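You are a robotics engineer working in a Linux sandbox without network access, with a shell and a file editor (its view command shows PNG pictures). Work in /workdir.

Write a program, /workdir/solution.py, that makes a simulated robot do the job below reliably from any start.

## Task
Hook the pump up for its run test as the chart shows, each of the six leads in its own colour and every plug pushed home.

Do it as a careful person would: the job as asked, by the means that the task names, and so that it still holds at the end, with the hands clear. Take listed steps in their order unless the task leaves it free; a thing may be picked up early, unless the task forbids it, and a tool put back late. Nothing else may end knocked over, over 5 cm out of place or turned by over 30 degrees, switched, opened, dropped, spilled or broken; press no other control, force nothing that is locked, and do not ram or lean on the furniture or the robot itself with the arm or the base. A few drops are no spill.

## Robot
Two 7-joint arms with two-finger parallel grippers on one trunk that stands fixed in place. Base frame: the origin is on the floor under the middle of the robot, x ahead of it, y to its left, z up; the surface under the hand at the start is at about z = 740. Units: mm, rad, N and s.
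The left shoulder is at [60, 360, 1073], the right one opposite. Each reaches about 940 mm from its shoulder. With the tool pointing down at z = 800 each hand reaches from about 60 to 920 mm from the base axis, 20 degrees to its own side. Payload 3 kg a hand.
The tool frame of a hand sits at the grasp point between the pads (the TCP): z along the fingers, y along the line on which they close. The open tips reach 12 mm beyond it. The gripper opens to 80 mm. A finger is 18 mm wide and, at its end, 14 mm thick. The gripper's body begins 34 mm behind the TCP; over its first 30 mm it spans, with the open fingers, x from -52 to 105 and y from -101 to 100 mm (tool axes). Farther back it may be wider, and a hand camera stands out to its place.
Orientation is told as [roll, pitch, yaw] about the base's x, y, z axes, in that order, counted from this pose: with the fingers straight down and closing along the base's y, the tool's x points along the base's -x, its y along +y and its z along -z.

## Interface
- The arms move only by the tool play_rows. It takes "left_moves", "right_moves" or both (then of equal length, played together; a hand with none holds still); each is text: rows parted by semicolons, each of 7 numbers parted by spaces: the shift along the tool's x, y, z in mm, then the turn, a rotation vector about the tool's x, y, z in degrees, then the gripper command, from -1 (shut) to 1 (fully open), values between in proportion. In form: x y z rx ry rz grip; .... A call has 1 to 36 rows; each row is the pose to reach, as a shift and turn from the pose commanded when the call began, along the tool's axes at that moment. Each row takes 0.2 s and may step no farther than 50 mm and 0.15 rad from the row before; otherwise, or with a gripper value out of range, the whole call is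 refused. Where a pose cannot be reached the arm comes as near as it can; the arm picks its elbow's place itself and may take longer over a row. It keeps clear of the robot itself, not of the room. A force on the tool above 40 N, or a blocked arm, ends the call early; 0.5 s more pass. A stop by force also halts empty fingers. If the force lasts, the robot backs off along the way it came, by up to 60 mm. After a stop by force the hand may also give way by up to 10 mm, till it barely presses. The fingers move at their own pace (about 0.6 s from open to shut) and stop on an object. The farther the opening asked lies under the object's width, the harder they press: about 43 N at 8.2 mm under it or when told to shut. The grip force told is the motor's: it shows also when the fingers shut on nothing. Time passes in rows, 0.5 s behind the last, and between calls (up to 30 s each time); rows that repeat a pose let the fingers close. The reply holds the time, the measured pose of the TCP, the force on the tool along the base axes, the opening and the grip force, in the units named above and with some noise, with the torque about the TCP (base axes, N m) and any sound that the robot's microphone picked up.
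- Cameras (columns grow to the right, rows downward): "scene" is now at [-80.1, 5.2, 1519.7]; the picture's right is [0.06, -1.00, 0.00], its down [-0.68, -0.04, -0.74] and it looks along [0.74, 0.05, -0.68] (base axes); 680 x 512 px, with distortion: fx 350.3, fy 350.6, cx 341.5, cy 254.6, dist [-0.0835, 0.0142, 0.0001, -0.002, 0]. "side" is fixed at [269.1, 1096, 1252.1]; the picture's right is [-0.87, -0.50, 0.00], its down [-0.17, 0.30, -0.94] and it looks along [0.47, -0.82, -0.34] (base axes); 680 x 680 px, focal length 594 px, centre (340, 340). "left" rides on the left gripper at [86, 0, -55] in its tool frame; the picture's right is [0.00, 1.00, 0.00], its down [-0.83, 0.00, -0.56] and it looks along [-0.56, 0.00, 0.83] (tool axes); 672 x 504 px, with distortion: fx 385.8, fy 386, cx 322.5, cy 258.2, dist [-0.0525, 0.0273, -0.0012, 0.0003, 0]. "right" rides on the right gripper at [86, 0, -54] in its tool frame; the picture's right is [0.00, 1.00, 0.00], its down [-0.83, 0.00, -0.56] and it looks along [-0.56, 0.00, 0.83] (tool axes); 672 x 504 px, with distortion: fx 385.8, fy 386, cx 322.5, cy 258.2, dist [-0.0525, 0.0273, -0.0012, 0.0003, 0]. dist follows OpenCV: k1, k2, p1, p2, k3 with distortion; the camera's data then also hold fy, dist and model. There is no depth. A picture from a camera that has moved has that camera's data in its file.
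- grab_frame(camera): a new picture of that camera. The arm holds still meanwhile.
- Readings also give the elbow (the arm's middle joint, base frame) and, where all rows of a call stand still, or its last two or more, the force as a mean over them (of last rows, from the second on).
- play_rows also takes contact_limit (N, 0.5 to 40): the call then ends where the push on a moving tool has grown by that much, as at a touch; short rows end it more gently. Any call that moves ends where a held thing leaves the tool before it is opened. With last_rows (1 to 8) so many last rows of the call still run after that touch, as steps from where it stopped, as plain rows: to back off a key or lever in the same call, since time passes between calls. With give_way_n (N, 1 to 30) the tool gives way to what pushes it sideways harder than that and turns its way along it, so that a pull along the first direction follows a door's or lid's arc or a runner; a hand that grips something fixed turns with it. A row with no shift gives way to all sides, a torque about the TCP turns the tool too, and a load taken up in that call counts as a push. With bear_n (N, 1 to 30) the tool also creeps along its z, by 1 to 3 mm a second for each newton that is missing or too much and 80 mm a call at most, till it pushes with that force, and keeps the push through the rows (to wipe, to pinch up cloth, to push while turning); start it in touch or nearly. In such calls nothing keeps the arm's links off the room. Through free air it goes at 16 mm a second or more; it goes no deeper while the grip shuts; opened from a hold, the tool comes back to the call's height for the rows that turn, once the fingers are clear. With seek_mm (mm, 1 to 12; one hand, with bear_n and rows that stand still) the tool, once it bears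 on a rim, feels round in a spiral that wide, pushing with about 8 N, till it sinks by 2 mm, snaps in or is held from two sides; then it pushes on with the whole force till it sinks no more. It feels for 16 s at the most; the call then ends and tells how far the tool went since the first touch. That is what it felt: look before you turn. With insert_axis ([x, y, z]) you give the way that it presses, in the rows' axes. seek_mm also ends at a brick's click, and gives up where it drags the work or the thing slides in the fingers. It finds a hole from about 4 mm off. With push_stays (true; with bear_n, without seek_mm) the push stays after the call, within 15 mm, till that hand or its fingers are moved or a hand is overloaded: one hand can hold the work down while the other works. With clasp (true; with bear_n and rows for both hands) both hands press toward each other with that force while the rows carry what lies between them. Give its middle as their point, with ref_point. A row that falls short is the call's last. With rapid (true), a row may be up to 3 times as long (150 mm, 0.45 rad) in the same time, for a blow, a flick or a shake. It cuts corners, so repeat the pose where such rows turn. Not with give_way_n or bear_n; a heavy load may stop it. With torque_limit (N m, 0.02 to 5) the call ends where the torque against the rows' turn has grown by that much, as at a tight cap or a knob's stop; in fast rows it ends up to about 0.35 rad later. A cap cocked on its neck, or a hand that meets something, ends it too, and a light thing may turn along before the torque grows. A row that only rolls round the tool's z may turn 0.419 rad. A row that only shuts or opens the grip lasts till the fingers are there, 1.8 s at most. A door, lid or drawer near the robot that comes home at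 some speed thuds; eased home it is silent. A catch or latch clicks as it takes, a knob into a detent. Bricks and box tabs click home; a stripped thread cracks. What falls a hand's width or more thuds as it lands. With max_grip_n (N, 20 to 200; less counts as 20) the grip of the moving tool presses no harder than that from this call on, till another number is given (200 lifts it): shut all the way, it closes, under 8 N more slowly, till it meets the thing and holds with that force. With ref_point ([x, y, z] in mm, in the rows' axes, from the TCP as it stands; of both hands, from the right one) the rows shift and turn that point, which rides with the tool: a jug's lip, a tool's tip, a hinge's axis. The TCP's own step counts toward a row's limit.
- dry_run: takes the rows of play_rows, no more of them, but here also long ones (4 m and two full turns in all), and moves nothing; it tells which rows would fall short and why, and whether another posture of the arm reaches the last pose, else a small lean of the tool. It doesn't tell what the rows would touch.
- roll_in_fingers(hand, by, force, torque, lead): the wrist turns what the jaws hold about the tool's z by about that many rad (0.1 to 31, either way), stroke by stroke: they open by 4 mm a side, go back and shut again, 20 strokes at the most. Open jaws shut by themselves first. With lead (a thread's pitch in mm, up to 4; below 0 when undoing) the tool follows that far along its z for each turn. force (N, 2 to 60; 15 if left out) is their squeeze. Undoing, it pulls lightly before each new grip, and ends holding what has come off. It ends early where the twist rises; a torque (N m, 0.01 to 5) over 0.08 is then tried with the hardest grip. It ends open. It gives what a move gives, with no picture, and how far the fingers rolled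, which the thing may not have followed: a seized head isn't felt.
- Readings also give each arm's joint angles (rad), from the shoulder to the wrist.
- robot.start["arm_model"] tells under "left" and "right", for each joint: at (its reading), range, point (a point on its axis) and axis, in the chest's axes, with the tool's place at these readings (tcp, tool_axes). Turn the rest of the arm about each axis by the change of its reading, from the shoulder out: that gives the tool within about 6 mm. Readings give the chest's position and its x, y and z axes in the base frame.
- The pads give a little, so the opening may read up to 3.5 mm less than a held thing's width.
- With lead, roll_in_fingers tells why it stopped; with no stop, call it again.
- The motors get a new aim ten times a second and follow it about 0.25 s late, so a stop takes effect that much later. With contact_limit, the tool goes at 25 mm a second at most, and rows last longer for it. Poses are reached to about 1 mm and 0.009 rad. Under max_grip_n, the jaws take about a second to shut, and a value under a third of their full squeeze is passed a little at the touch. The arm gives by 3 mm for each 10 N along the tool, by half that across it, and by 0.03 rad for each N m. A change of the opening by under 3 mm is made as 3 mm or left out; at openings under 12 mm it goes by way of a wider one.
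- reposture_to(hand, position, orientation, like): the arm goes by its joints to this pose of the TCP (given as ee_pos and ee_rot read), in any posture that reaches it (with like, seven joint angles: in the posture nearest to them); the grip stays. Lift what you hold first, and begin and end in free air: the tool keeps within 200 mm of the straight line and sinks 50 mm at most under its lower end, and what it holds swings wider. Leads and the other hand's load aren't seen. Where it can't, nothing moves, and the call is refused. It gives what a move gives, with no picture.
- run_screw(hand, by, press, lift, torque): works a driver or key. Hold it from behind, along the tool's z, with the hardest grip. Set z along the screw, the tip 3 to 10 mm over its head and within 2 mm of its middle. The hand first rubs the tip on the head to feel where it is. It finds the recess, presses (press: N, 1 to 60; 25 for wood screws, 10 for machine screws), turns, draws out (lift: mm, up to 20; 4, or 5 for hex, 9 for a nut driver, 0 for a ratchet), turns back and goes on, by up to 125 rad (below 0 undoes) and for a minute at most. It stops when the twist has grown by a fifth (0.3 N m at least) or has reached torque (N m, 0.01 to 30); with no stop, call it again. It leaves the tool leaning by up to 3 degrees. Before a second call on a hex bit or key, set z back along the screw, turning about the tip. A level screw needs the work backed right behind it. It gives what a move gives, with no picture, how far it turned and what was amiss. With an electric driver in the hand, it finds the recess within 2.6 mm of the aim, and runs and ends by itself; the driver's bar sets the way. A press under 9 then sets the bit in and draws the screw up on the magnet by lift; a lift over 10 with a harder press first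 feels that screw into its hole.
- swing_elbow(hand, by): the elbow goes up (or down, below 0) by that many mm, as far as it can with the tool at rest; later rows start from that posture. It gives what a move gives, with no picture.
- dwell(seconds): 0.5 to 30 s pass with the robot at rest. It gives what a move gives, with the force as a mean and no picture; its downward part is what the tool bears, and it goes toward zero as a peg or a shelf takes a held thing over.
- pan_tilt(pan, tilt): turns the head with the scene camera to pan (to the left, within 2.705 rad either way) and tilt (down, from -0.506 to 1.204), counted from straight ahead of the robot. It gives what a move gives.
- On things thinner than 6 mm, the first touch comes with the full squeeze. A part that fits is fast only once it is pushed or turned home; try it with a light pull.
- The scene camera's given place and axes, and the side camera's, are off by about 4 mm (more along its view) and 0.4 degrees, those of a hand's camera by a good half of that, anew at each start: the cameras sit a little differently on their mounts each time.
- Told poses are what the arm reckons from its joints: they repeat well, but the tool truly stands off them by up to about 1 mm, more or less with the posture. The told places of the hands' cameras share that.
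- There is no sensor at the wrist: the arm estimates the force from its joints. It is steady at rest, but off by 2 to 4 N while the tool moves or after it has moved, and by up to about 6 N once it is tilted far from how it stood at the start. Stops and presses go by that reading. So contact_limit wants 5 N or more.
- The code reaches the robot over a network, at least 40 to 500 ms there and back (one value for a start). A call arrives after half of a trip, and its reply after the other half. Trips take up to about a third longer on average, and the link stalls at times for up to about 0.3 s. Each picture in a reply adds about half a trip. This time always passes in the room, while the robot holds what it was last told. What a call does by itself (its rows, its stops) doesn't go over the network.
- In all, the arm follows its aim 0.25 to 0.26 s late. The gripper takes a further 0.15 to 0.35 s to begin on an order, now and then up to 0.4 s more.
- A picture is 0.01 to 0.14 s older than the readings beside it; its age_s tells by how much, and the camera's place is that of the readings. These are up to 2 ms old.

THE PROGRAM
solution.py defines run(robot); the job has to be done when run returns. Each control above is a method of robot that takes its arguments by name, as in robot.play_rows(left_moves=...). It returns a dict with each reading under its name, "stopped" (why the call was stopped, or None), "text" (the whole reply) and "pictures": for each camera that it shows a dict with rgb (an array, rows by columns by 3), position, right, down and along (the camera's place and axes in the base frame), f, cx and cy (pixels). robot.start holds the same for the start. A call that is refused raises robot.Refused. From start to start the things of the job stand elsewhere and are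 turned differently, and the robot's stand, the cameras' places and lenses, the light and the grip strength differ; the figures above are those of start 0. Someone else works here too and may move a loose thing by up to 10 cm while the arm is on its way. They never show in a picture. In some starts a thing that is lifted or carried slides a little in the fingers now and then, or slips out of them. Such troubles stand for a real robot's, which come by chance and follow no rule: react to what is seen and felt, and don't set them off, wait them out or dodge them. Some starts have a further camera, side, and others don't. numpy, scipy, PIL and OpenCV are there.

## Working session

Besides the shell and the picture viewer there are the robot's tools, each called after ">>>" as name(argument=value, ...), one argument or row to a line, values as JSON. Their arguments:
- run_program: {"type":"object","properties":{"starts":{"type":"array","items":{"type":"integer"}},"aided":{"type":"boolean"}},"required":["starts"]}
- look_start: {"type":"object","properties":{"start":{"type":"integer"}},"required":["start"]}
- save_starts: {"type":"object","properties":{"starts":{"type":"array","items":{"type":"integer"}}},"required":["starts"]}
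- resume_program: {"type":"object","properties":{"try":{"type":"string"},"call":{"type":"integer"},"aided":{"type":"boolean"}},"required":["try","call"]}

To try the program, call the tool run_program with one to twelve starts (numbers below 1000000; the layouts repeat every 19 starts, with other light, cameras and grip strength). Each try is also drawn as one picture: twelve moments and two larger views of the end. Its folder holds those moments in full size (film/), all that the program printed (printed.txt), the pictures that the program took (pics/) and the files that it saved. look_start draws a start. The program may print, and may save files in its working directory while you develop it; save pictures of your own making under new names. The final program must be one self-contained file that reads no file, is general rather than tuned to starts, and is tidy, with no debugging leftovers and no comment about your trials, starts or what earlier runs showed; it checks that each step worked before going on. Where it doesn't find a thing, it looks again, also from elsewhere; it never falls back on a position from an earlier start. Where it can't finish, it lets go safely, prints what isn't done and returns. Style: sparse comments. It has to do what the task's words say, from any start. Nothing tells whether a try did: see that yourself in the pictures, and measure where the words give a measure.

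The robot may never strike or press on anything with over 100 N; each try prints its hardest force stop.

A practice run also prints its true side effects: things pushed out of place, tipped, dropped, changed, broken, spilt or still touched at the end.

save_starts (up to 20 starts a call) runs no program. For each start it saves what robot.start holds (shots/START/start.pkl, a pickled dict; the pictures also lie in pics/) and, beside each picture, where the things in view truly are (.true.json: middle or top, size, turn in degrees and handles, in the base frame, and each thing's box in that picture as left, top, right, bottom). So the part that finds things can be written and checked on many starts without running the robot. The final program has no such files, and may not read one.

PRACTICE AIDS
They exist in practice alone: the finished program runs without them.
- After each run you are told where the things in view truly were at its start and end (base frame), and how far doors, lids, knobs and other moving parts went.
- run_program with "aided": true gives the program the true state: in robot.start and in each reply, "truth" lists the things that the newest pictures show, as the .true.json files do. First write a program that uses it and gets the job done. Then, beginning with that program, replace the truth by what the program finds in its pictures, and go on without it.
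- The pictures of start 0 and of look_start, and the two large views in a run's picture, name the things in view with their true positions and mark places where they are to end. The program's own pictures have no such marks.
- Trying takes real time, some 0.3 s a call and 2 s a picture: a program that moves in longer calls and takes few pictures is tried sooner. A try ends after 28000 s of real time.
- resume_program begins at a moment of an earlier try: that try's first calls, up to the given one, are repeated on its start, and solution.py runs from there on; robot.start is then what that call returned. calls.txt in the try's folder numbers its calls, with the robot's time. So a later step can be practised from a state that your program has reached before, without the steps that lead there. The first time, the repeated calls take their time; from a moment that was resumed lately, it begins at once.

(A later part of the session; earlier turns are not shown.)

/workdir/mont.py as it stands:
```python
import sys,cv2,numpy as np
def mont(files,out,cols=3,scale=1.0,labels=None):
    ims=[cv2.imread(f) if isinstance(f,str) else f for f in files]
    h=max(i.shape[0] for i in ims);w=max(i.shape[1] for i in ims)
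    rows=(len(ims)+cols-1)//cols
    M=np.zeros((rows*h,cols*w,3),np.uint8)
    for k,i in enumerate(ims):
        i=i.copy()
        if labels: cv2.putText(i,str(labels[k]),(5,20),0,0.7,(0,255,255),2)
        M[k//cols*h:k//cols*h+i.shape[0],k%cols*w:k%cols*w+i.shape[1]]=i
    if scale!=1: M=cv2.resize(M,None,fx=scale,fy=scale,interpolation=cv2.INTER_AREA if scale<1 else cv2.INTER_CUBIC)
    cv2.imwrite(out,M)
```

View /workdir/v/scene0.png

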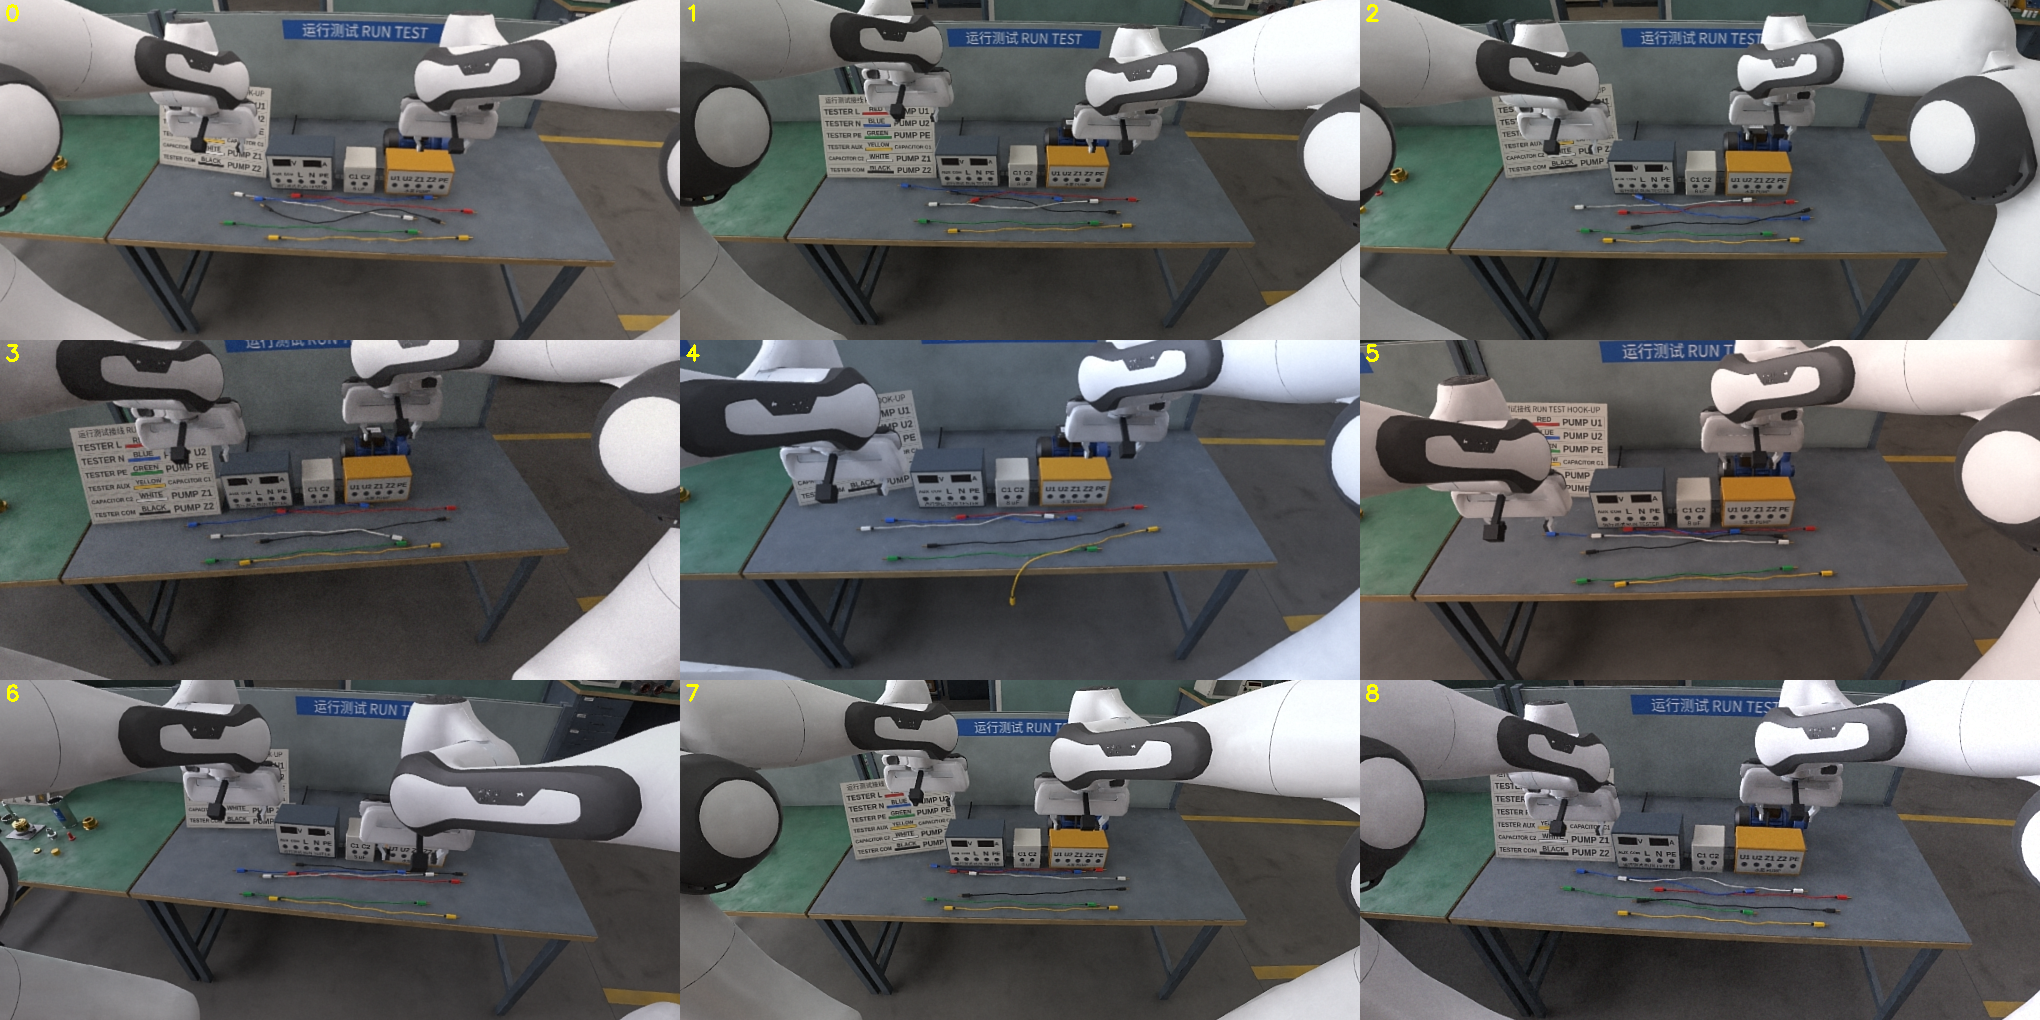

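View /workdir/v/scene1.png

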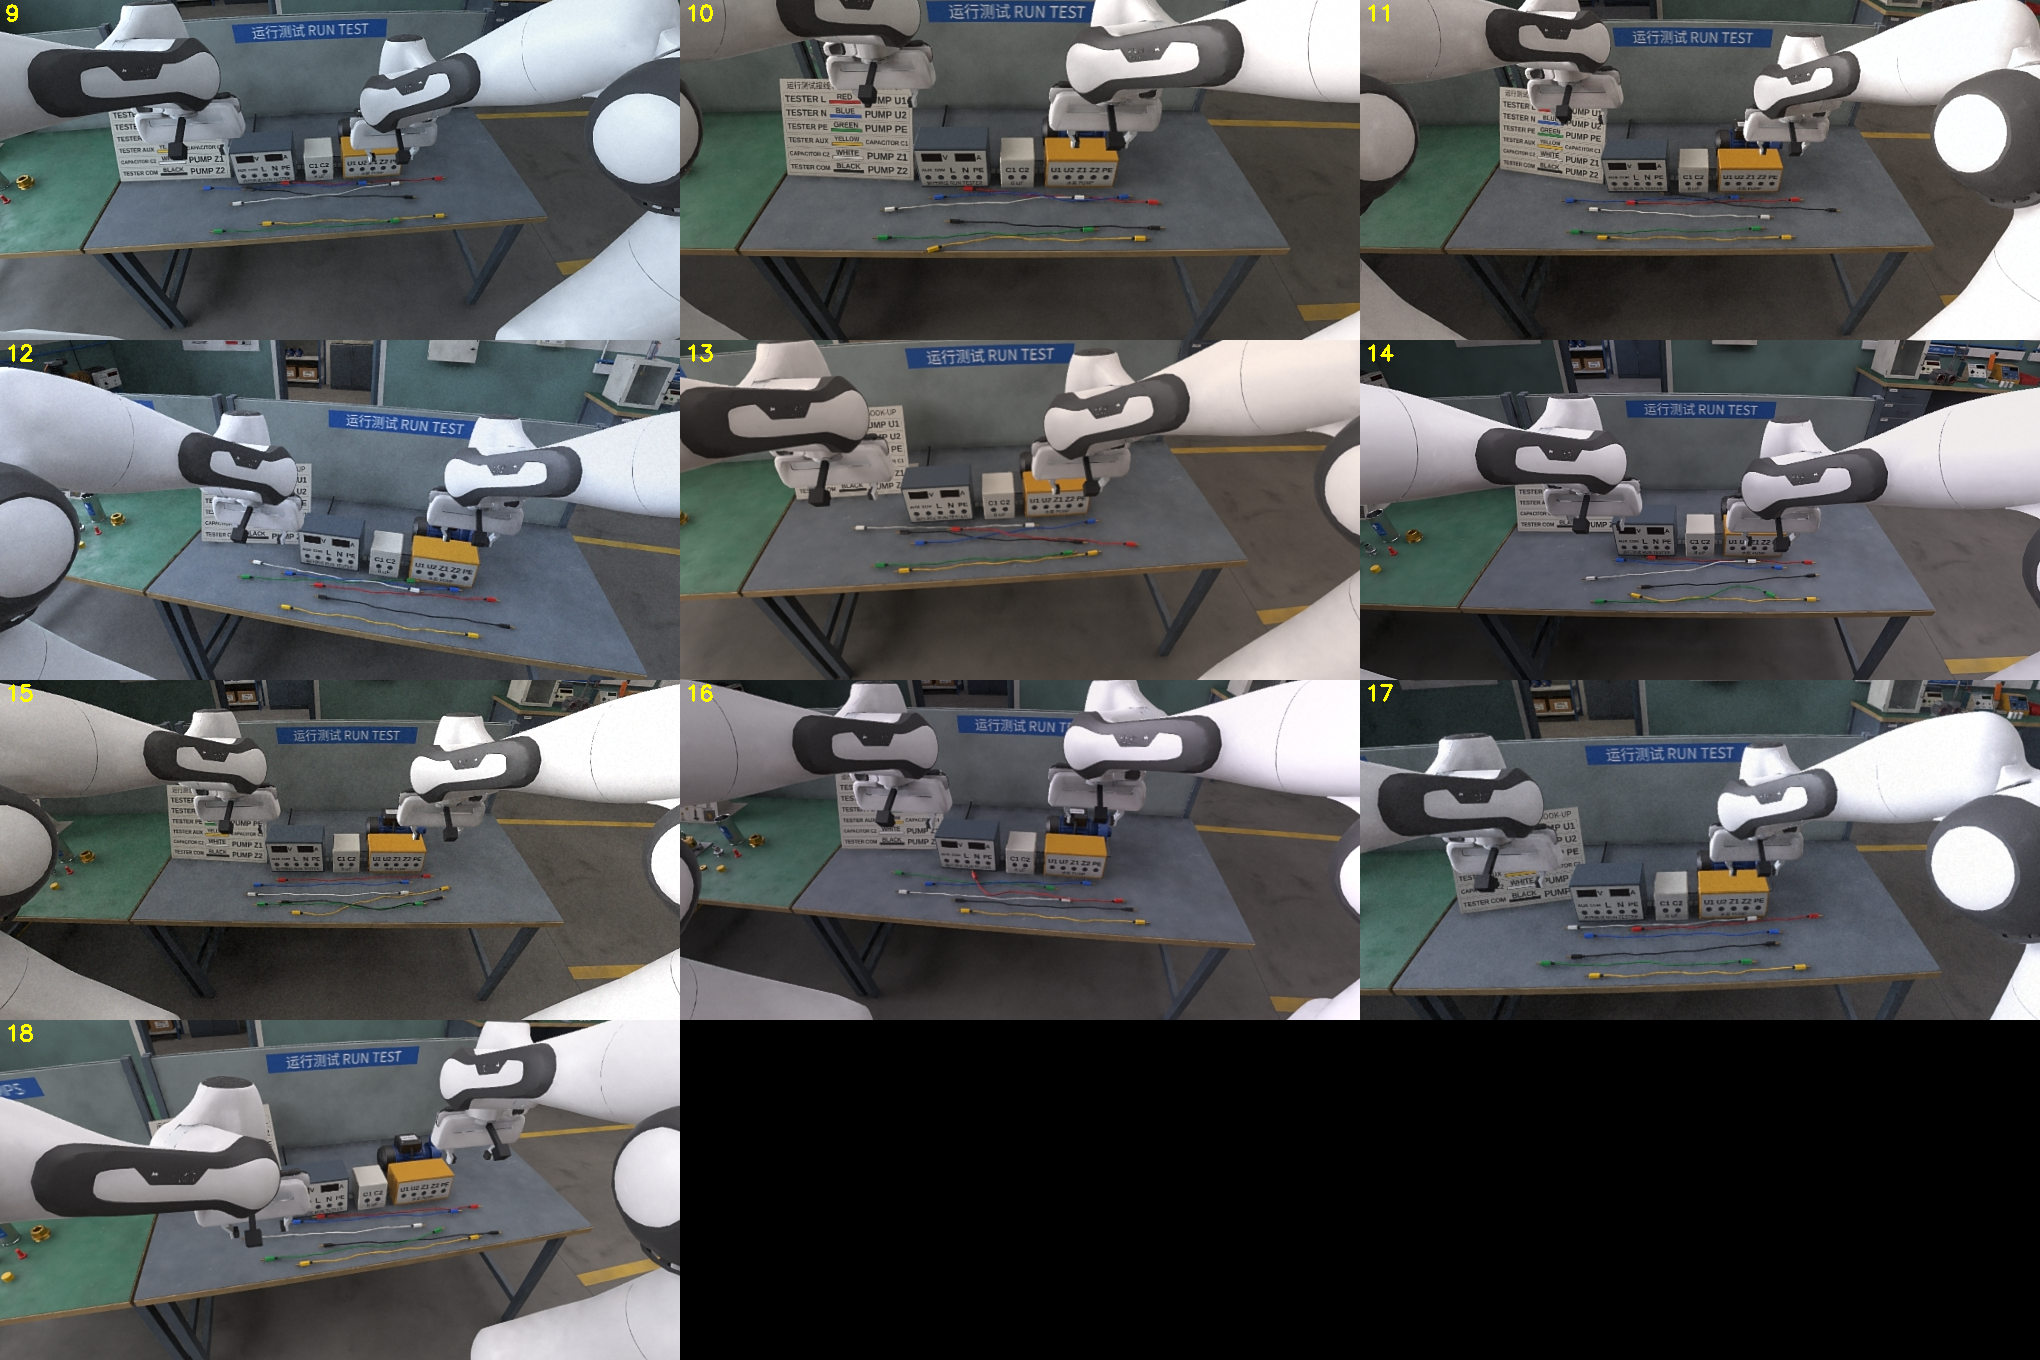

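```bash
cd /workdir; python3 -c "
import json,glob,pickle
for i in range(19):
    d={}
    for f in glob.glob(f'shots/{i}/pics/*.true.json'):
        for t in json.load(open(f))['things']:
            d[(t['name'],tuple(t['centre']))]=t
    s=pickle.load(open(f'shots/{i}/start.pkl','rb'))
    print(i,s['left_ee_pos'],s['left_ee_rot'],s['right_ee_pos'],s['right_ee_rot'],s['chest position'],list(s['pictures']), round(s['pictures']['left']['f']), s['pictures']['left']['rgb'].shape)
    print('   ',' '.join(f\"{k[0][:3]}{tuple(int(x) for x in k[1])}y{t['yaw']:.0f}t{t['tilt']}\".replace(' ','') for k,t in sorted(d.items()) if 'plug' in k[0]))
    o=set(k[0] for k in d if 'plug' not in k[0] and 'lead' not in k[0])
    if o: print(o)
"
```

```text
0 [583.6, 331.7, 1052.9] [0.002, 0.002, 0.0] [580.6, -178.2, 1076.0] [0.0, 0.0, 0.002] [-0.0, -0.1, 1072.9] ['scene', 'right', 'left', 'side'] 386 (504, 672, 3)
    blu(731,326,746)y2t89 blu(771,-230,746)y-177t90 gre(619,-165,746)y180t90 gre(620,394,746)y0t90 red(714,-348,746)y175t90 red(754,209,746)y-1t90 whi(674,-156,746)y172t90 whi(749,397,746)y-7t90 yel(572,246,746)y3t90 yel(604,-312,746)y-177t90
1 [624.3, 269.1, 1117.9] [0.0, 0.0, 0.0] [571.0, -215.0, 1067.1] [0.0, 0.0, 0.0] [0.1, 0.0, 1072.9] ['scene', 'right', 'left', 'side'] 386 (504, 672, 3)
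    blu(723,-125,746)y167t90 blu(786,429,746)y-5t90 gre(615,-235,746)y-180t90 gre(615,324,746)y0t90 red(713,166,746)y22t90 red(724,-384,746)y176t90 whi(691,307,746)y3t90 whi(715,-248,746)y-178t90 yel(574,220,746)y3t90 yel(604,-338,746)y-177t90
2 [583.0, 301.3, 1067.9] [0.0, 0.0, 0.0] [658.8, -168.7, 1063.2] [0.0, 0.0, 0.0] [-0.0, -0.1, 1073.1] ['scene', 'right', 'left', 'side'] 386 (504, 672, 3)
    blu(675,-337,746)y-177t90 blu(770,208,746)y-24t89 gre(609,-206,746)y179t90 gre(615,353,746)y-1t90 red(695,251,746)y1t90 red(751,-302,746)y-174t90 whi(717,398,746)y4t90 whi(758,-159,746)y-176t90 yel(578,275,746)y1t90 yel(585,-284,746)y-179t90
3 [553.7, 238.2, 1101.9] [0.0, 0.0, 0.0] [584.7, -161.6, 1116.8] [0.0, 0.002, 0.002] [0.2, 0.0, 1073.0] ['scene', 'right', 'left', 'side'] 386 (504, 672, 3)
    blu(723,405,746)y5t90 blu(768,-148,746)y168t90 gre(570,321,746)y5t90 gre(593,-237,746)y179t90 red(733,-430,746)y177t90 red(763,128,746)y-6t90 whi(616,-229,746)y158t90 whi(666,323,746)y0t90 yel(556,222,746)y8t90 yel(578,-336,746)y-179t90
4 [449.2, 284.0, 1093.3] [0.0, 0.0, 0.0] [575.5, -209.8, 1079.7] [0.0, 0.0, 0.0] [0.0, 0.0, 1073.1] ['scene', 'right', 'left', 'side'] 386 (504, 672, 3)
    blu(724,-181,746)y-177t90 blu(730,375,746)y-1t90 gre(579,335,746)y2t90 gre(599,-222,746)y-179t90 red(737,161,746)y6t90 red(770,-397,746)y-177t90 whi(697,440,746)y3t90 whi(734,-112,746)y171t90 yel(526,7,607)y14t3 yel(672,-415,746)y-171t90
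5 [467.3, 325.8, 1042.6] [0.0, 0.0, 0.002] [602.3, -117.5, 1087.5] [0.0, 0.0, -0.002] [-0.0, 0.1, 1072.9] ['scene', 'right', 'left', 'side'] 386 (504, 672, 3)
    blu(760,-125,746)y-176t90 blu(762,432,746)y0t90 gre(577,303,746)y6t90 gre(610,-255,746)y-177t90 red(767,-356,746)y180t90 red(778,203,747)y-1t90 whi(711,-263,746)y178t90 whi(751,294,746)y1t90 yel(564,199,746)y9t90 yel(588,-359,746)y-179t90
6 [489.7, 302.6, 1121.0] [0.0, 0.0, -0.002] [405.7, -63.9, 1111.4] [0.0, 0.0, -0.002] [-0.0, -0.1, 1073.0] ['scene', 'right', 'left', 'side'] 386 (504, 672, 3)
    blu(681,455,746)y7t90 blu(740,-101,747)y-176t87 gre(579,397,746)y4t90 gre(608,-162,746)y-177t90 red(687,275,746)y9t90 red(717,-282,746)y-177t90 whi(665,356,746)y7t90 whi(742,-197,746)y-172t90 yel(565,-250,746)y179t90 yel(571,309,746)y2t90
7 [612.6, 248.1, 1125.9] [0.0, 0.0, 0.0] [509.2, -116.3, 1127.0] [0.0, 0.0, 0.0] [0.1, 0.0, 1073.0] ['scene', 'right', 'left', 'side'] 386 (504, 672, 3)
    blu(763,-195,746)y-175t90 blu(785,362,746)y-5t90 gre(600,-224,746)y179t90 gre(613,335,746)y-1t90 red(755,280,746)y2t90 red(775,-278,746)y-179t90 whi(729,-354,746)y180t90 whi(745,206,746)y-2t90 yel(574,264,746)y1t90 yel(586,-295,746)y-179t90
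8 [577.1, 336.5, 1043.9] [0.0, 0.0, 0.0] [578.4, -123.9, 1099.1] [0.0, -0.002, 0.0] [0.0, 0.1, 1073.0] ['scene', 'right', 'left', 'side'] 386 (504, 672, 3)
    blu(701,-85,747)y-171t90 blu(759,462,746)y-4t90 gre(616,-77,746)y174t90 gre(678,478,746)y-6t90 red(692,197,746)y0t90 red(693,-362,746)y-180t90 whi(712,-233,746)y-180t90 whi(733,319,746)y-6t90 yel(582,-274,746)y179t90 yel(590,285,746)y-1t90
9 [478.4, 239.7, 1121.8] [0.0, 0.0, 0.0] [537.7, -181.7, 1030.6] [0.0, 0.0, 0.002] [-0.1, 0.0, 1073.0] ['scene', 'right', 'left', 'side'] 386 (504, 672, 3)
    blu(750,-153,746)y177t90 blu(776,405,746)y-3t90 gre(566,-231,746)y179t90 gre(572,328,746)y-1t90 red(751,-431,746)y178t90 red(777,127,746)y-2t90 whi(688,286,746)y5t90 whi(738,-269,746)y-175t90 yel(574,-381,746)y178t90 yel(591,178,746)y-2t90
10 [612.4, 262.4, 1134.4] [0.0, 0.0, 0.0] [521.8, -159.7, 1096.6] [0.0, 0.0, 0.0] [-0.0, -0.0, 1073.1] ['scene', 'right', 'left', 'side'] 386 (504, 672, 3)
    blu(736,235,746)y-173t90 blu(738,-321,746)y7t90 gre(580,362,746)y3t90 gre(608,-196,746)y-177t90 red(714,-404,746)y174t90 red(774,152,746)y-6t90 whi(685,369,746)y9t90 whi(733,-187,747)y178t90 yel(540,221,746)y22t90 yel(576,-332,746)y179t90
11 [620.4, 260.3, 1122.7] [0.0, 0.0, 0.001] [621.5, -223.1, 1034.2] [0.0, 0.0, 0.002] [0.0, 0.1, 1073.0] ['scene', 'right', 'left', 'side'] 386 (504, 672, 3)
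    blu(741,417,746)y1t90 blu(755,-142,746)y-179t90 gre(602,363,746)y1t90 gre(614,-195,746)y-179t90 red(730,211,746)y1t90 red(743,-348,746)y-179t90 whi(663,-231,746)y176t90 whi(699,327,746)y-4t90 yel(578,-283,746)y180t90 yel(580,276,746)y0t90
12 [503.5, 326.2, 1064.9] [0.0, 0.0, 0.0] [592.9, -142.1, 1068.0] [0.0, 0.0, 0.0] [-0.1, 0.0, 1072.9] ['scene', 'right', 'left', 'side'] 386 (504, 672, 3)
    blu(723,367,746)y6t90 blu(763,-189,746)y-176t90 gre(673,503,746)y10t90 gre(776,-46,746)y-172t90 red(689,254,746)y5t90 red(741,-302,746)y-175t90 whi(733,-61,746)y178t90 whi(753,496,746)y-3t90 yel(576,326,746)y1t90 yel(586,-233,746)y-179t90
13 [472.8, 291.1, 1105.5] [0.0, 0.0, 0.002] [523.2, -174.9, 1055.2] [0.0, 0.002, -0.005] [0.0, 0.0, 1073.1] ['scene', 'right', 'left', 'side'] 386 (504, 672, 3)
    blu(689,254,746)y2t90 blu(744,-301,746)y-174t90 gre(606,359,746)y0t90 gre(611,-200,746)y-178t90 red(630,-400,746)y169t90 red(741,146,746)y-4t90 whi(741,-99,746)y177t90 whi(773,459,746)y-3t90 yel(580,285,746)y3t90 yel(605,-273,746)y-174t90
14 [505.3, 226.3, 1090.5] [0.0, 0.0, 0.0] [497.8, -159.8, 1054.5] [0.0, 0.0, 0.0] [-0.2, -0.0, 1072.8] ['scene', 'right', 'left', 'side'] 386 (504, 672, 3)
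    blu(726,-274,746)y177t90 blu(758,283,746)y-3t90 gre(571,310,746)y4t90 gre(603,-227,746)y147t90 red(753,-385,746)y178t90 red(772,174,746)y-2t90 whi(667,364,746)y9t90 whi(757,-186,746)y180t90 yel(585,-353,746)y-180t90 yel(597,202,746)y-15t90
15 [563.0, 264.5, 1093.0] [0.0, 0.0, 0.0] [545.8, -224.6, 1086.6] [0.0, 0.0, 0.002] [-0.0, -0.2, 1073.0] ['scene', 'right', 'left', 'side'] 386 (504, 672, 3)
    blu(709,335,746)y2t90 blu(727,-224,746)y-178t90 gre(613,299,746)y4t90 gre(619,-257,746)y-173t90 red(736,246,746)y3t90 red(761,-312,746)y-177t90 whi(660,345,746)y1t90 whi(672,-214,746)y-177t90 yel(577,171,746)y-5t90 yel(696,-366,746)y-165t90
16 [501.0, 317.3, 1132.1] [0.0, 0.0, 0.0] [549.1, -87.9, 1134.8] [0.0, 0.0, 0.0] [0.2, 0.1, 1072.9] ['scene', 'right', 'left', 'side'] 386 (504, 672, 3)
    blu(695,414,746)y9t90 blu(753,-142,746)y179t90 gre(717,-15,746)y173t90 gre(742,543,746)y174t90 red(679,-242,746)y10t90 red(756,262,746)y119t90 whi(648,490,746)y2t90 whi(666,-69,746)y-178t90 yel(586,258,746)y1t90 yel(592,-301,746)y-179t90
17 [512.0, 333.3, 1104.2] [0.0, 0.0, 0.0] [608.9, -154.1, 1050.2] [0.0, 0.0, -0.002] [0.0, -0.1, 1073.0] ['scene', 'right', 'left', 'side'] 386 (504, 672, 3)
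    blu(715,-259,746)y179t90 blu(721,300,746)y-1t90 gre(604,-161,746)y179t90 gre(617,398,746)y-1t90 red(744,159,746)y4t90 red(778,-399,746)y-177t90 whi(758,357,746)y2t90 whi(776,-201,746)y-179t90 yel(571,254,746)y1t90 yel(577,-304,746)y-179t90
18 [407.7, 47.4, 1072.0] [0.002, 0.001, 0.0] [504.5, -433.5, 1116.4] [0.0, 0.0, 0.0] [0.2, -0.1, 1072.8] ['scene', 'right', 'left', 'side'] 386 (504, 672, 3)
    blu(710,-585,746)y174t90 blu(764,-28,746)y-6t90 gre(617,67,746)y-1t90 gre(632,-488,746)y-164t90 red(718,-668,746)y174t90 red(776,-112,746)y-6t90 whi(666,-430,746)y175t90 whi(719,127,746)y-5t90 yel(577,-593,746)y180t90 yel(579,-34,746)y0t90
```

```bash
cd /workdir; python3 -c "
from mont import *
ims=[]
for i in [0,4,7]:
    for c in ['left','right']:
        ims.append(cv2.imread(f'shots/{i}/pics/000_{c}.png')[::-1,::-1])
mont(ims,'v/h.png',cols=2)
"
```

```text
(no output)
```

View /workdir/v/h.png

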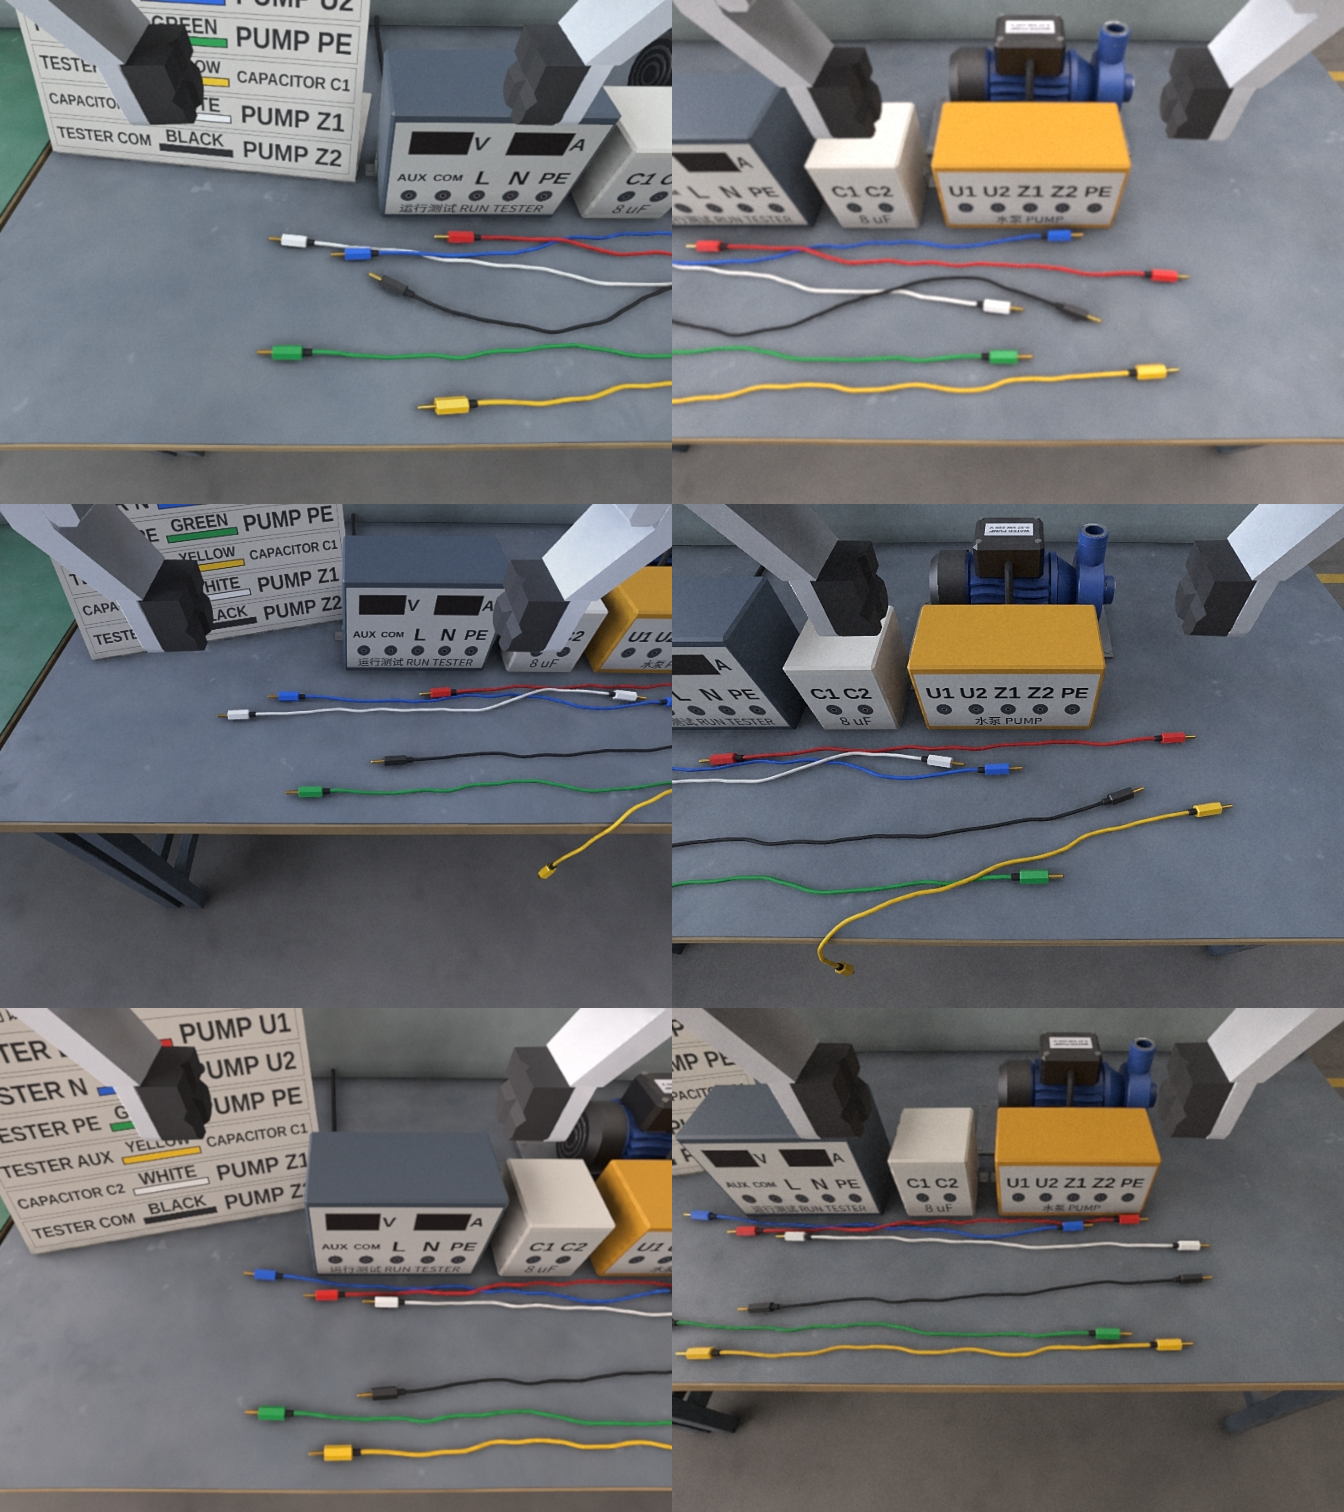

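```bash
cd /workdir; cat > lib0.py <<'E'
import time, pickle
import numpy as np, cv2
from scipy.spatial.transform import Rotation as Rot
R0 = np.diag([-1., 1, -1])
def rot_of(rpy): return Rot.from_euler('xyz', rpy).as_matrix() @ R0
def ori(yaw, pitch=0, roll=0):
    "degrees; pitch>0 points the fingers toward the side away from the camera"
    return Rot.from_euler('xyz', [roll, -pitch, yaw], degrees=True).as_matrix() @ R0
class Bot:
    def __init__(s, robot):
        s.r = robot; s.last = robot.start; s.grip = {h: robot.start[h+'_finger_gap'] for h in ('left','right')}; s.n=0; s.log=[]
    def pose(s, h): return np.array(s.last[h+'_ee_pos'], float), rot_of(s.last[h+'_ee_rot'])
    def call(s, name, **kw):
        t=time.time()
        r = getattr(s.r, name)(**kw)
        if 'left_ee_pos' in r: s.last = r
        s.log.append((name,kw,{k:v for k,v in r.items() if k!='pictures'}))
        print('#',len(s.log),name, 'real %.1f'%(time.time()-t), 't',r.get('time_s'), list(r.get('pictures',{})), r.get('stopped'))
        return r
    def rows(s, h, way, step=45, turn=0.14):
        p0, Ra = s.pose(h); p, R = p0, Ra; out = []
        for w in way:
            q = p if w[0] is None else np.array(w[0], float); Q = R if w[1] is None else w[1]
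            if len(w) > 2: s.grip[h] = w[2]
            rv = Rot.from_matrix(R.T @ Q).as_rotvec()
            n = max(1, int(np.ceil(max(np.linalg.norm(q-p)/step, np.linalg.norm(rv)/turn))))
            for k in range(1, n+1):
                pk = p+(q-p)*k/n; Rk = R @ Rot.from_rotvec(rv*k/n).as_matrix()
                out.append((pk,Rk,s.grip[h]))
            p, R = q, Q
        return out
    def text(s,h,rows):
        p0,Ra=s.pose(h)
        return '; '.join(' '.join('%.3f'%v for v in [*(Ra.T@(p-p0)), *Rot.from_matrix(Ra.T@R).as_rotvec(degrees=True), g/40-1]) for p,R,g in rows)
    def go(s, left=None, right=None, step=45, turn=0.14, **kw):
        R = {h: s.rows(h, w, step, turn) for h, w in (('left', left), ('right', right)) if w}
        n = max(map(len, R.values()))
        for h in R: R[h] += [R[h][-1]]*(n-len(R[h]))
        for a in range(0, n, 36):
            r = s.call('play_rows', **{h+'_moves': s.text(h,R[h][a:a+36]) for h in R}, **kw)
            if r['stopped']: break
        for h in R: print('   ',h, r[h+'_ee_pos'], r[h+'_ee_rot'], 'F',r[h+'_force'], 'gap',r[h+'_finger_gap'], r[h+'_finger_force'], 'q',r[h+'_joint angles'])
        return r
    def snap(s, cam, tag):
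        r = s.call('grab_frame', camera=cam)
        pickle.dump(r, open(f'{tag}.pkl','wb'))
        return r['pictures'][cam]
E
cat > e1.py <<'E'
def run(robot):
    b=Bot(robot)
    r=b.go(left=[([600,330,950],ori(0))], right=[([620,-170,900],ori(0,15))])
    print(r['text']); print(list(r))
    r=b.call('grab_frame',camera='right'); print(r['text'])
    b.snap('right','a0')
    b.go(right=[([720,-170,830],ori(0,25))]); b.snap('right','a1')
    b.go(right=[([720,-80,830],ori(0,25))]); b.snap('right','a2')
    b.go(right=[([720,0,850],ori(0,25))]); b.snap('right','a3')
    b.go(right=[([720,100,850],ori(0,25))],left=[([600,450,1000],ori(0))]); b.snap('right','a4')
    b.go(right=[([610,-165,790],ori(-90,0))]); b.snap('right','a5')
    b.go(right=[([610,-165,790],ori(0,0))]); b.snap('right','a6')
    b.go(right=[([600,-100,1050],ori(0,0))])
    b.go(right=[([600,-50,1050],ori(90,56))], left=[([600,250,1000],ori(0,0),12)]); b.snap('right','a7'); b.snap('side','a8')
    b.go(left=[([600,250,1000],ori(-90,0),12)]); b.snap('right','a9'); b.snap('side','a10'); b.snap('left','a11')
E
cat lib0.py e1.py > solution.py
```

```text
(no output)
```

>>> run_program(
  starts=[0],
)

```text
start 0: the program ran to its end; ended at 35 s after 23 calls; force stops 0; side effects: none; picture: runs/002_start0/film.png
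truly, at the start (base frame, mm): red test lead middle [734.0, -70.0, 744.0]; red test plug middle [754.0, 209.0, 746.0], turned -1.0 degrees; red test plug middle [714.0, -348.0, 746.0], turned 175.0 degrees; blue test lead middle [750.0, 48.0, 743.0]; blue test plug middle [731.0, 326.0, 746.0], turned 2.0 degrees; blue test plug middle [771.0, -230.0, 746.0], turned -177.0 degrees; green test lead middle [619.0, 114.0, 743.0]; green test plug middle [620.0, 394.0, 746.0], turned 0.0 degrees; green test plug middle [619.0, -165.0, 746.0], turned 180.0 degrees; yellow test lead middle [588.0, -33.0, 743.0]; yellow test plug middle [572.0, 246.0, 746.0], turned 3.0 degrees; yellow test plug middle [604.0, -312.0, 746.0], turned -177.0 degrees; white test lead middle [712.0, 120.0, 743.0]; white test plug middle [749.0, 397.0, 746.0], turned -7.0 degrees; white test plug middle [674.0, -156.0, 746.0], turned 172.0 degrees; black test lead middle [677.0, 24.0, 744.0]
truly, at the end (base frame, mm): red test lead middle [734.0, -70.0, 744.0]; red test plug middle [754.0, 209.0, 746.0], turned -1.0 degrees; red test plug middle [714.0, -348.0, 746.0], turned 175.0 degrees; blue test lead middle [750.0, 48.0, 743.0]; blue test plug middle [731.0, 326.0, 746.0], turned 2.0 degrees; blue test plug middle [771.0, -230.0, 746.0], turned -177.0 degrees; green test lead middle [619.0, 114.0, 743.0]; green test plug middle [620.0, 394.0, 746.0], turned 0.0 degrees; green test plug middle [619.0, -165.0, 746.0], turned 180.0 degrees; yellow test lead middle [588.0, -33.0, 743.0]; yellow test plug middle [572.0, 246.0, 746.0], turned 3.0 degrees; yellow test plug middle [604.0, -312.0, 746.0], turned -177.0 degrees; white test lead middle [712.0, 120.0, 743.0]; white test plug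 middle [749.0, 397.0, 746.0], turned -7.0 degrees; white test plug middle [674.0, -156.0, 746.0], turned 172.0 degrees; black test lead middle [677.0, 24.0, 744.0]
', 'pictures']
# 2 grab_frame real 0.9 t None ['right'] None
taken
# 3 grab_frame real 0.8 t None ['right'] None
# 4 play_rows real 1.0 t 4.8 [] None
    right [719.5, -169.8, 829.3] [-0.005, -0.435, -0.005] F [-1.1, -0.4, 0.8] gap 80.0 0.1 q [0.386, 0.66, -0.134, 1.943, -0.36, 0.138, 0.651]
# 5 grab_frame real 0.8 t None ['right'] None
# 6 play_rows real 1.0 t 6.8 [] None
    right [720.1, -81.0, 830.3] [0.005, -0.434, -0.002] F [0.5, -0.8, 2.0] gap 80.0 0.1 q [0.531, 0.724, -0.152, 1.808, -0.335, 0.229, 0.75]
# 7 grab_frame real 0.8 t None ['right'] None
# 8 play_rows real 0.8 t 8.9 [] None
    right [720.5, 0.7, 850.0] [-0.003, -0.434, 0.0] F [0.9, 1.0, 0.4] gap 80.0 0.1 q [0.644, 0.777, -0.159, 1.637, -0.318, 0.379, 0.827]
# 9 grab_frame real 0.8 t None ['right'] None
# 10 play_rows real 1.3 t 11.9 [] None
    left [600.5, 449.3, 1000.4] [-0.002, -0.002, -0.004] F [1.3, 1.4, -0.5] gap 80.0 0.1 q [-0.082, 0.08, -0.082, 2.161, 0.012, 0.899, -0.175]
    right [719.9, 98.8, 849.9] [0.0, -0.443, 0.002] F [0.5, 1.7, 0.7] gap 80.0 0.1 q [0.742, 0.937, -0.15, 1.332, -0.293, 0.545, 0.899]
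# 11 grab_frame real 1.0 t None ['right'] None
# 12 play_rows real 2.2 t 16.7 [] None
    right [609.9, -163.5, 789.9] [0.0, 0.0, -1.569] F [0.7, 0.0, 0.7] gap 80.0 0.0 q [0.607, 0.59, -0.25, 2.066, 0.283, 0.518, 1.719]
# 13 grab_frame real 0.8 t None ['right'] None
# 14 play_rows real 1.9 t 20.8 [] None
    right [610.3, -164.5, 789.7] [-0.002, -0.005, 0.002] F [0.3, -0.2, 0.5] gap 80.0 0.0 q [0.291, 0.569, 0.047, 2.077, -0.059, 0.494, 0.38]
# 15 grab_frame real 0.8 t None ['right'] None
# 16 play_rows real 1.1 t 23.6 [] None
    right [600.9, -101.5, 1050.7] [0.0, 0.002, -0.003] F [1.4, -0.4, 1.0] gap 80.0 0.1 q [0.347, 0.173, 0.103, 1.901, -0.021, 1.07, 0.463]
# 17 play_rows real 2.4 t 27.9 [] None
    left [599.9, 250.9, 999.5] [0.002, -0.002, 0.0] F [2.8, -0.3, 0.2] gap 11.6 0.0 q [0.113, 0.089, 0.087, 2.152, -0.012, 0.899, 0.209]
    right [600.6, -49.9, 1049.5] [0.008, -0.981, 1.564] F [1.3, -2.7, 1.1] gap 80.0 0.1 q [0.112, 0.178, 0.234, 2.065, 1.208, 0.949, -2.018]
# 18 grab_frame real 1.1 t None ['right'] None
# 19 grab_frame real 0.8 t None ['side'] None
# 20 play_rows real 1.9 t 32.7 [] None
    left [600.0, 250.0, 1000.1] [-0.002, 0.0, -1.574] F [1.2, 0.2, 0.3] gap 11.6 0.1 q [0.051, 0.093, 0.154, 2.149, -0.017, 0.906, -1.361]
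# 21 grab_frame real 0.8 t None ['right'] None
# 22 grab_frame real 0.8 t None ['side'] None
# 23 grab_frame real 0.8 t None ['left'] None
```

```bash
cd /workdir; ls runs/002_start0 runs/002_start0/*/; head -40 runs/002_start0/printed.txt; python3 -c "
from mont import *
import pickle
def L(t):
    p=list(pickle.load(open(f'runs/002_start0/{t}.pkl','rb'))['pictures'].items())[0]
    im=p[1]['rgb'][...,::-1]
    return im[::-1,::-1] if p[0]!='side' else im
mont([L(f'a{i}') for i in [0,1,2,3,4,5]],'v/h.png',cols=3)
mont([L(f'a{i}') for i in [6,7,9,8,10,11]],'v/h2.png',cols=3)
"
```

```text
runs/002_start0:
a0.pkl
a1.pkl
a10.pkl
a11.pkl
a2.pkl
a3.pkl
a4.pkl
a5.pkl
a6.pkl
a7.pkl
a8.pkl
a9.pkl
calls.txt
film
film.png
pics
printed.txt
solution.py

runs/002_start0/film/:
00_0s.png
01_5s.png
02_5s.png
03_12s.png
04_17s.png
05_17s.png
06_24s.png
07_24s.png
08_29s.png
09_34s.png
10_34s.png
11_35s.png

runs/002_start0/pics/:
000_left.json
000_left.png
000_right.json
000_right.png
000_scene.json
000_scene.png
000_side.json
000_side.png
002_right.json
002_right.png
003_right.json
003_right.png
005_right.json
005_right.png
008_right.json
008_right.png
010_right.json
010_right.png
013_right.json
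013_right.png
015_right.json
015_right.png
018_right.json
018_right.png
022_right.json
022_right.png
023_side.json
023_side.png
026_right.json
026_right.png
027_side.json
027_side.png
028_left.json
028_left.png
# 1 play_rows real 1.0 t 1.9 [] None
    left [600.1, 329.4, 949.7] [0.0, 0.0, -0.001] F [1.3, 0.6, -0.9] gap 80.0 0.2 q [0.042, 0.141, 0.014, 2.227, -0.003, 0.773, 0.059]
    right [619.8, -170.7, 901.0] [0.002, -0.262, 0.002] F [0.7, 0.0, 2.2] gap 80.0 0.0 q [0.302, 0.297, 0.019, 2.244, -0.244, 0.361, 0.536]
time_s: 1.9
left_ee_pos: [600.1, 329.4, 949.7]
left_ee_rot: [0.0, 0.0, -0.001]
left_force: [1.3, 0.6, -0.9]
left_torque: [0.02, 0.2, -0.09]
left_finger_gap: 80.0
left_finger_force: 0.2
left_joint angles: [0.042, 0.141, 0.014, 2.227, -0.003, 0.773, 0.059]
left_elbow: [186.0, 352.9, 1374.0]
right_ee_pos: [619.8, -170.7, 901.0]
right_ee_rot: [0.002, -0.262, 0.002]
right_force: [0.7, 0.0, 2.2]
right_torque: [0.01, 0.13, 0.15]
right_finger_gap: 80.0
right_finger_force: 0.0
right_joint angles: [0.302, 0.297, 0.019, 2.244, -0.244, 0.361, 0.536]
right_elbow: [223.1, -308.0, 1350.9]
left joints allow a turn about the tool's z of: [3.665, -2.094]
right joints allow a turn about the tool's z of: [2.443, -4.712]
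chest position: [-0.2, -0.1, 1072.9]
chest axes: [[1.0, 0.0, 0.0002], [0.0, 1.0, 0.0], [-0.0002, 0.0, 1.0]]
head pan, tilt: [0.063, 0.744]
['stopped', 'text', 'time_s', 'left_ee_pos', 'left_ee_rot', 'left_force', 'left_torque', 'left_finger_gap', 'left_finger_force', 'left_joint angles', 'left_elbow', 'right_ee_pos', 'right_ee_rot', 'right_force', 'right_torque', 'right_finger_gap', 'right_finger_force', 'right_joint angles', 'right_elbow', "left joints allow a turn about the tool's z of", "right joints allow a turn about the tool's z of", 'chest position', 'chest axes', 'head pan, tilt', 'pictures']
# 2 grab_frame real 0.9 t None ['right'] None
taken
# 3 grab_frame real 0.8 t None ['right'] None
# 4 play_rows real 1.0 t 4.8 [] None
    right [719.5, -169.8, 829.3] [-0.005, -0.435, -0.005] F [-1.1, -0.4, 0.8] gap 80.0 0.1 q [0.386, 0.66, -0.134, 1.943, -0.36, 0.138, 0.651]
# 5 grab_frame real 0.8 t None ['right'] None
# 6 play_rows real 1.0 t 6.8 [] None
    right [720.1, -81.0, 830.3] [0.005, -0.434, -0.002] F [0.5, -0.8, 2.0] gap 80.0 0.1 q [0.531, 0.724, -0.152, 1.808, -0.335, 0.229, 0.75]
# 7 grab_frame real 0.8 t None ['right'] None
# 8 play_rows real 0.8 t 8.9 [] None
    right [720.5, 0.7, 850.0] [-0.003, -0.434, 0.0] F [0.9, 1.0, 0.4] gap 80.0 0.1 q [0.644, 0.777, -0.159, 1.637, -0.318, 0.379, 0.827]
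# 9 grab_frame real 0.8 t None ['right'] None
# 10 play_rows real 1.3 t 11.9 [] None
    left [600.5, 449.3, 1000.4] [-0.002, -0.002, -0.004] F [1.3, 1.4, -0.5] gap 80.0 0.1 q [-0.082, 0.08, -0.082, 2.161, 0.012, 0.899, -0.175]
```

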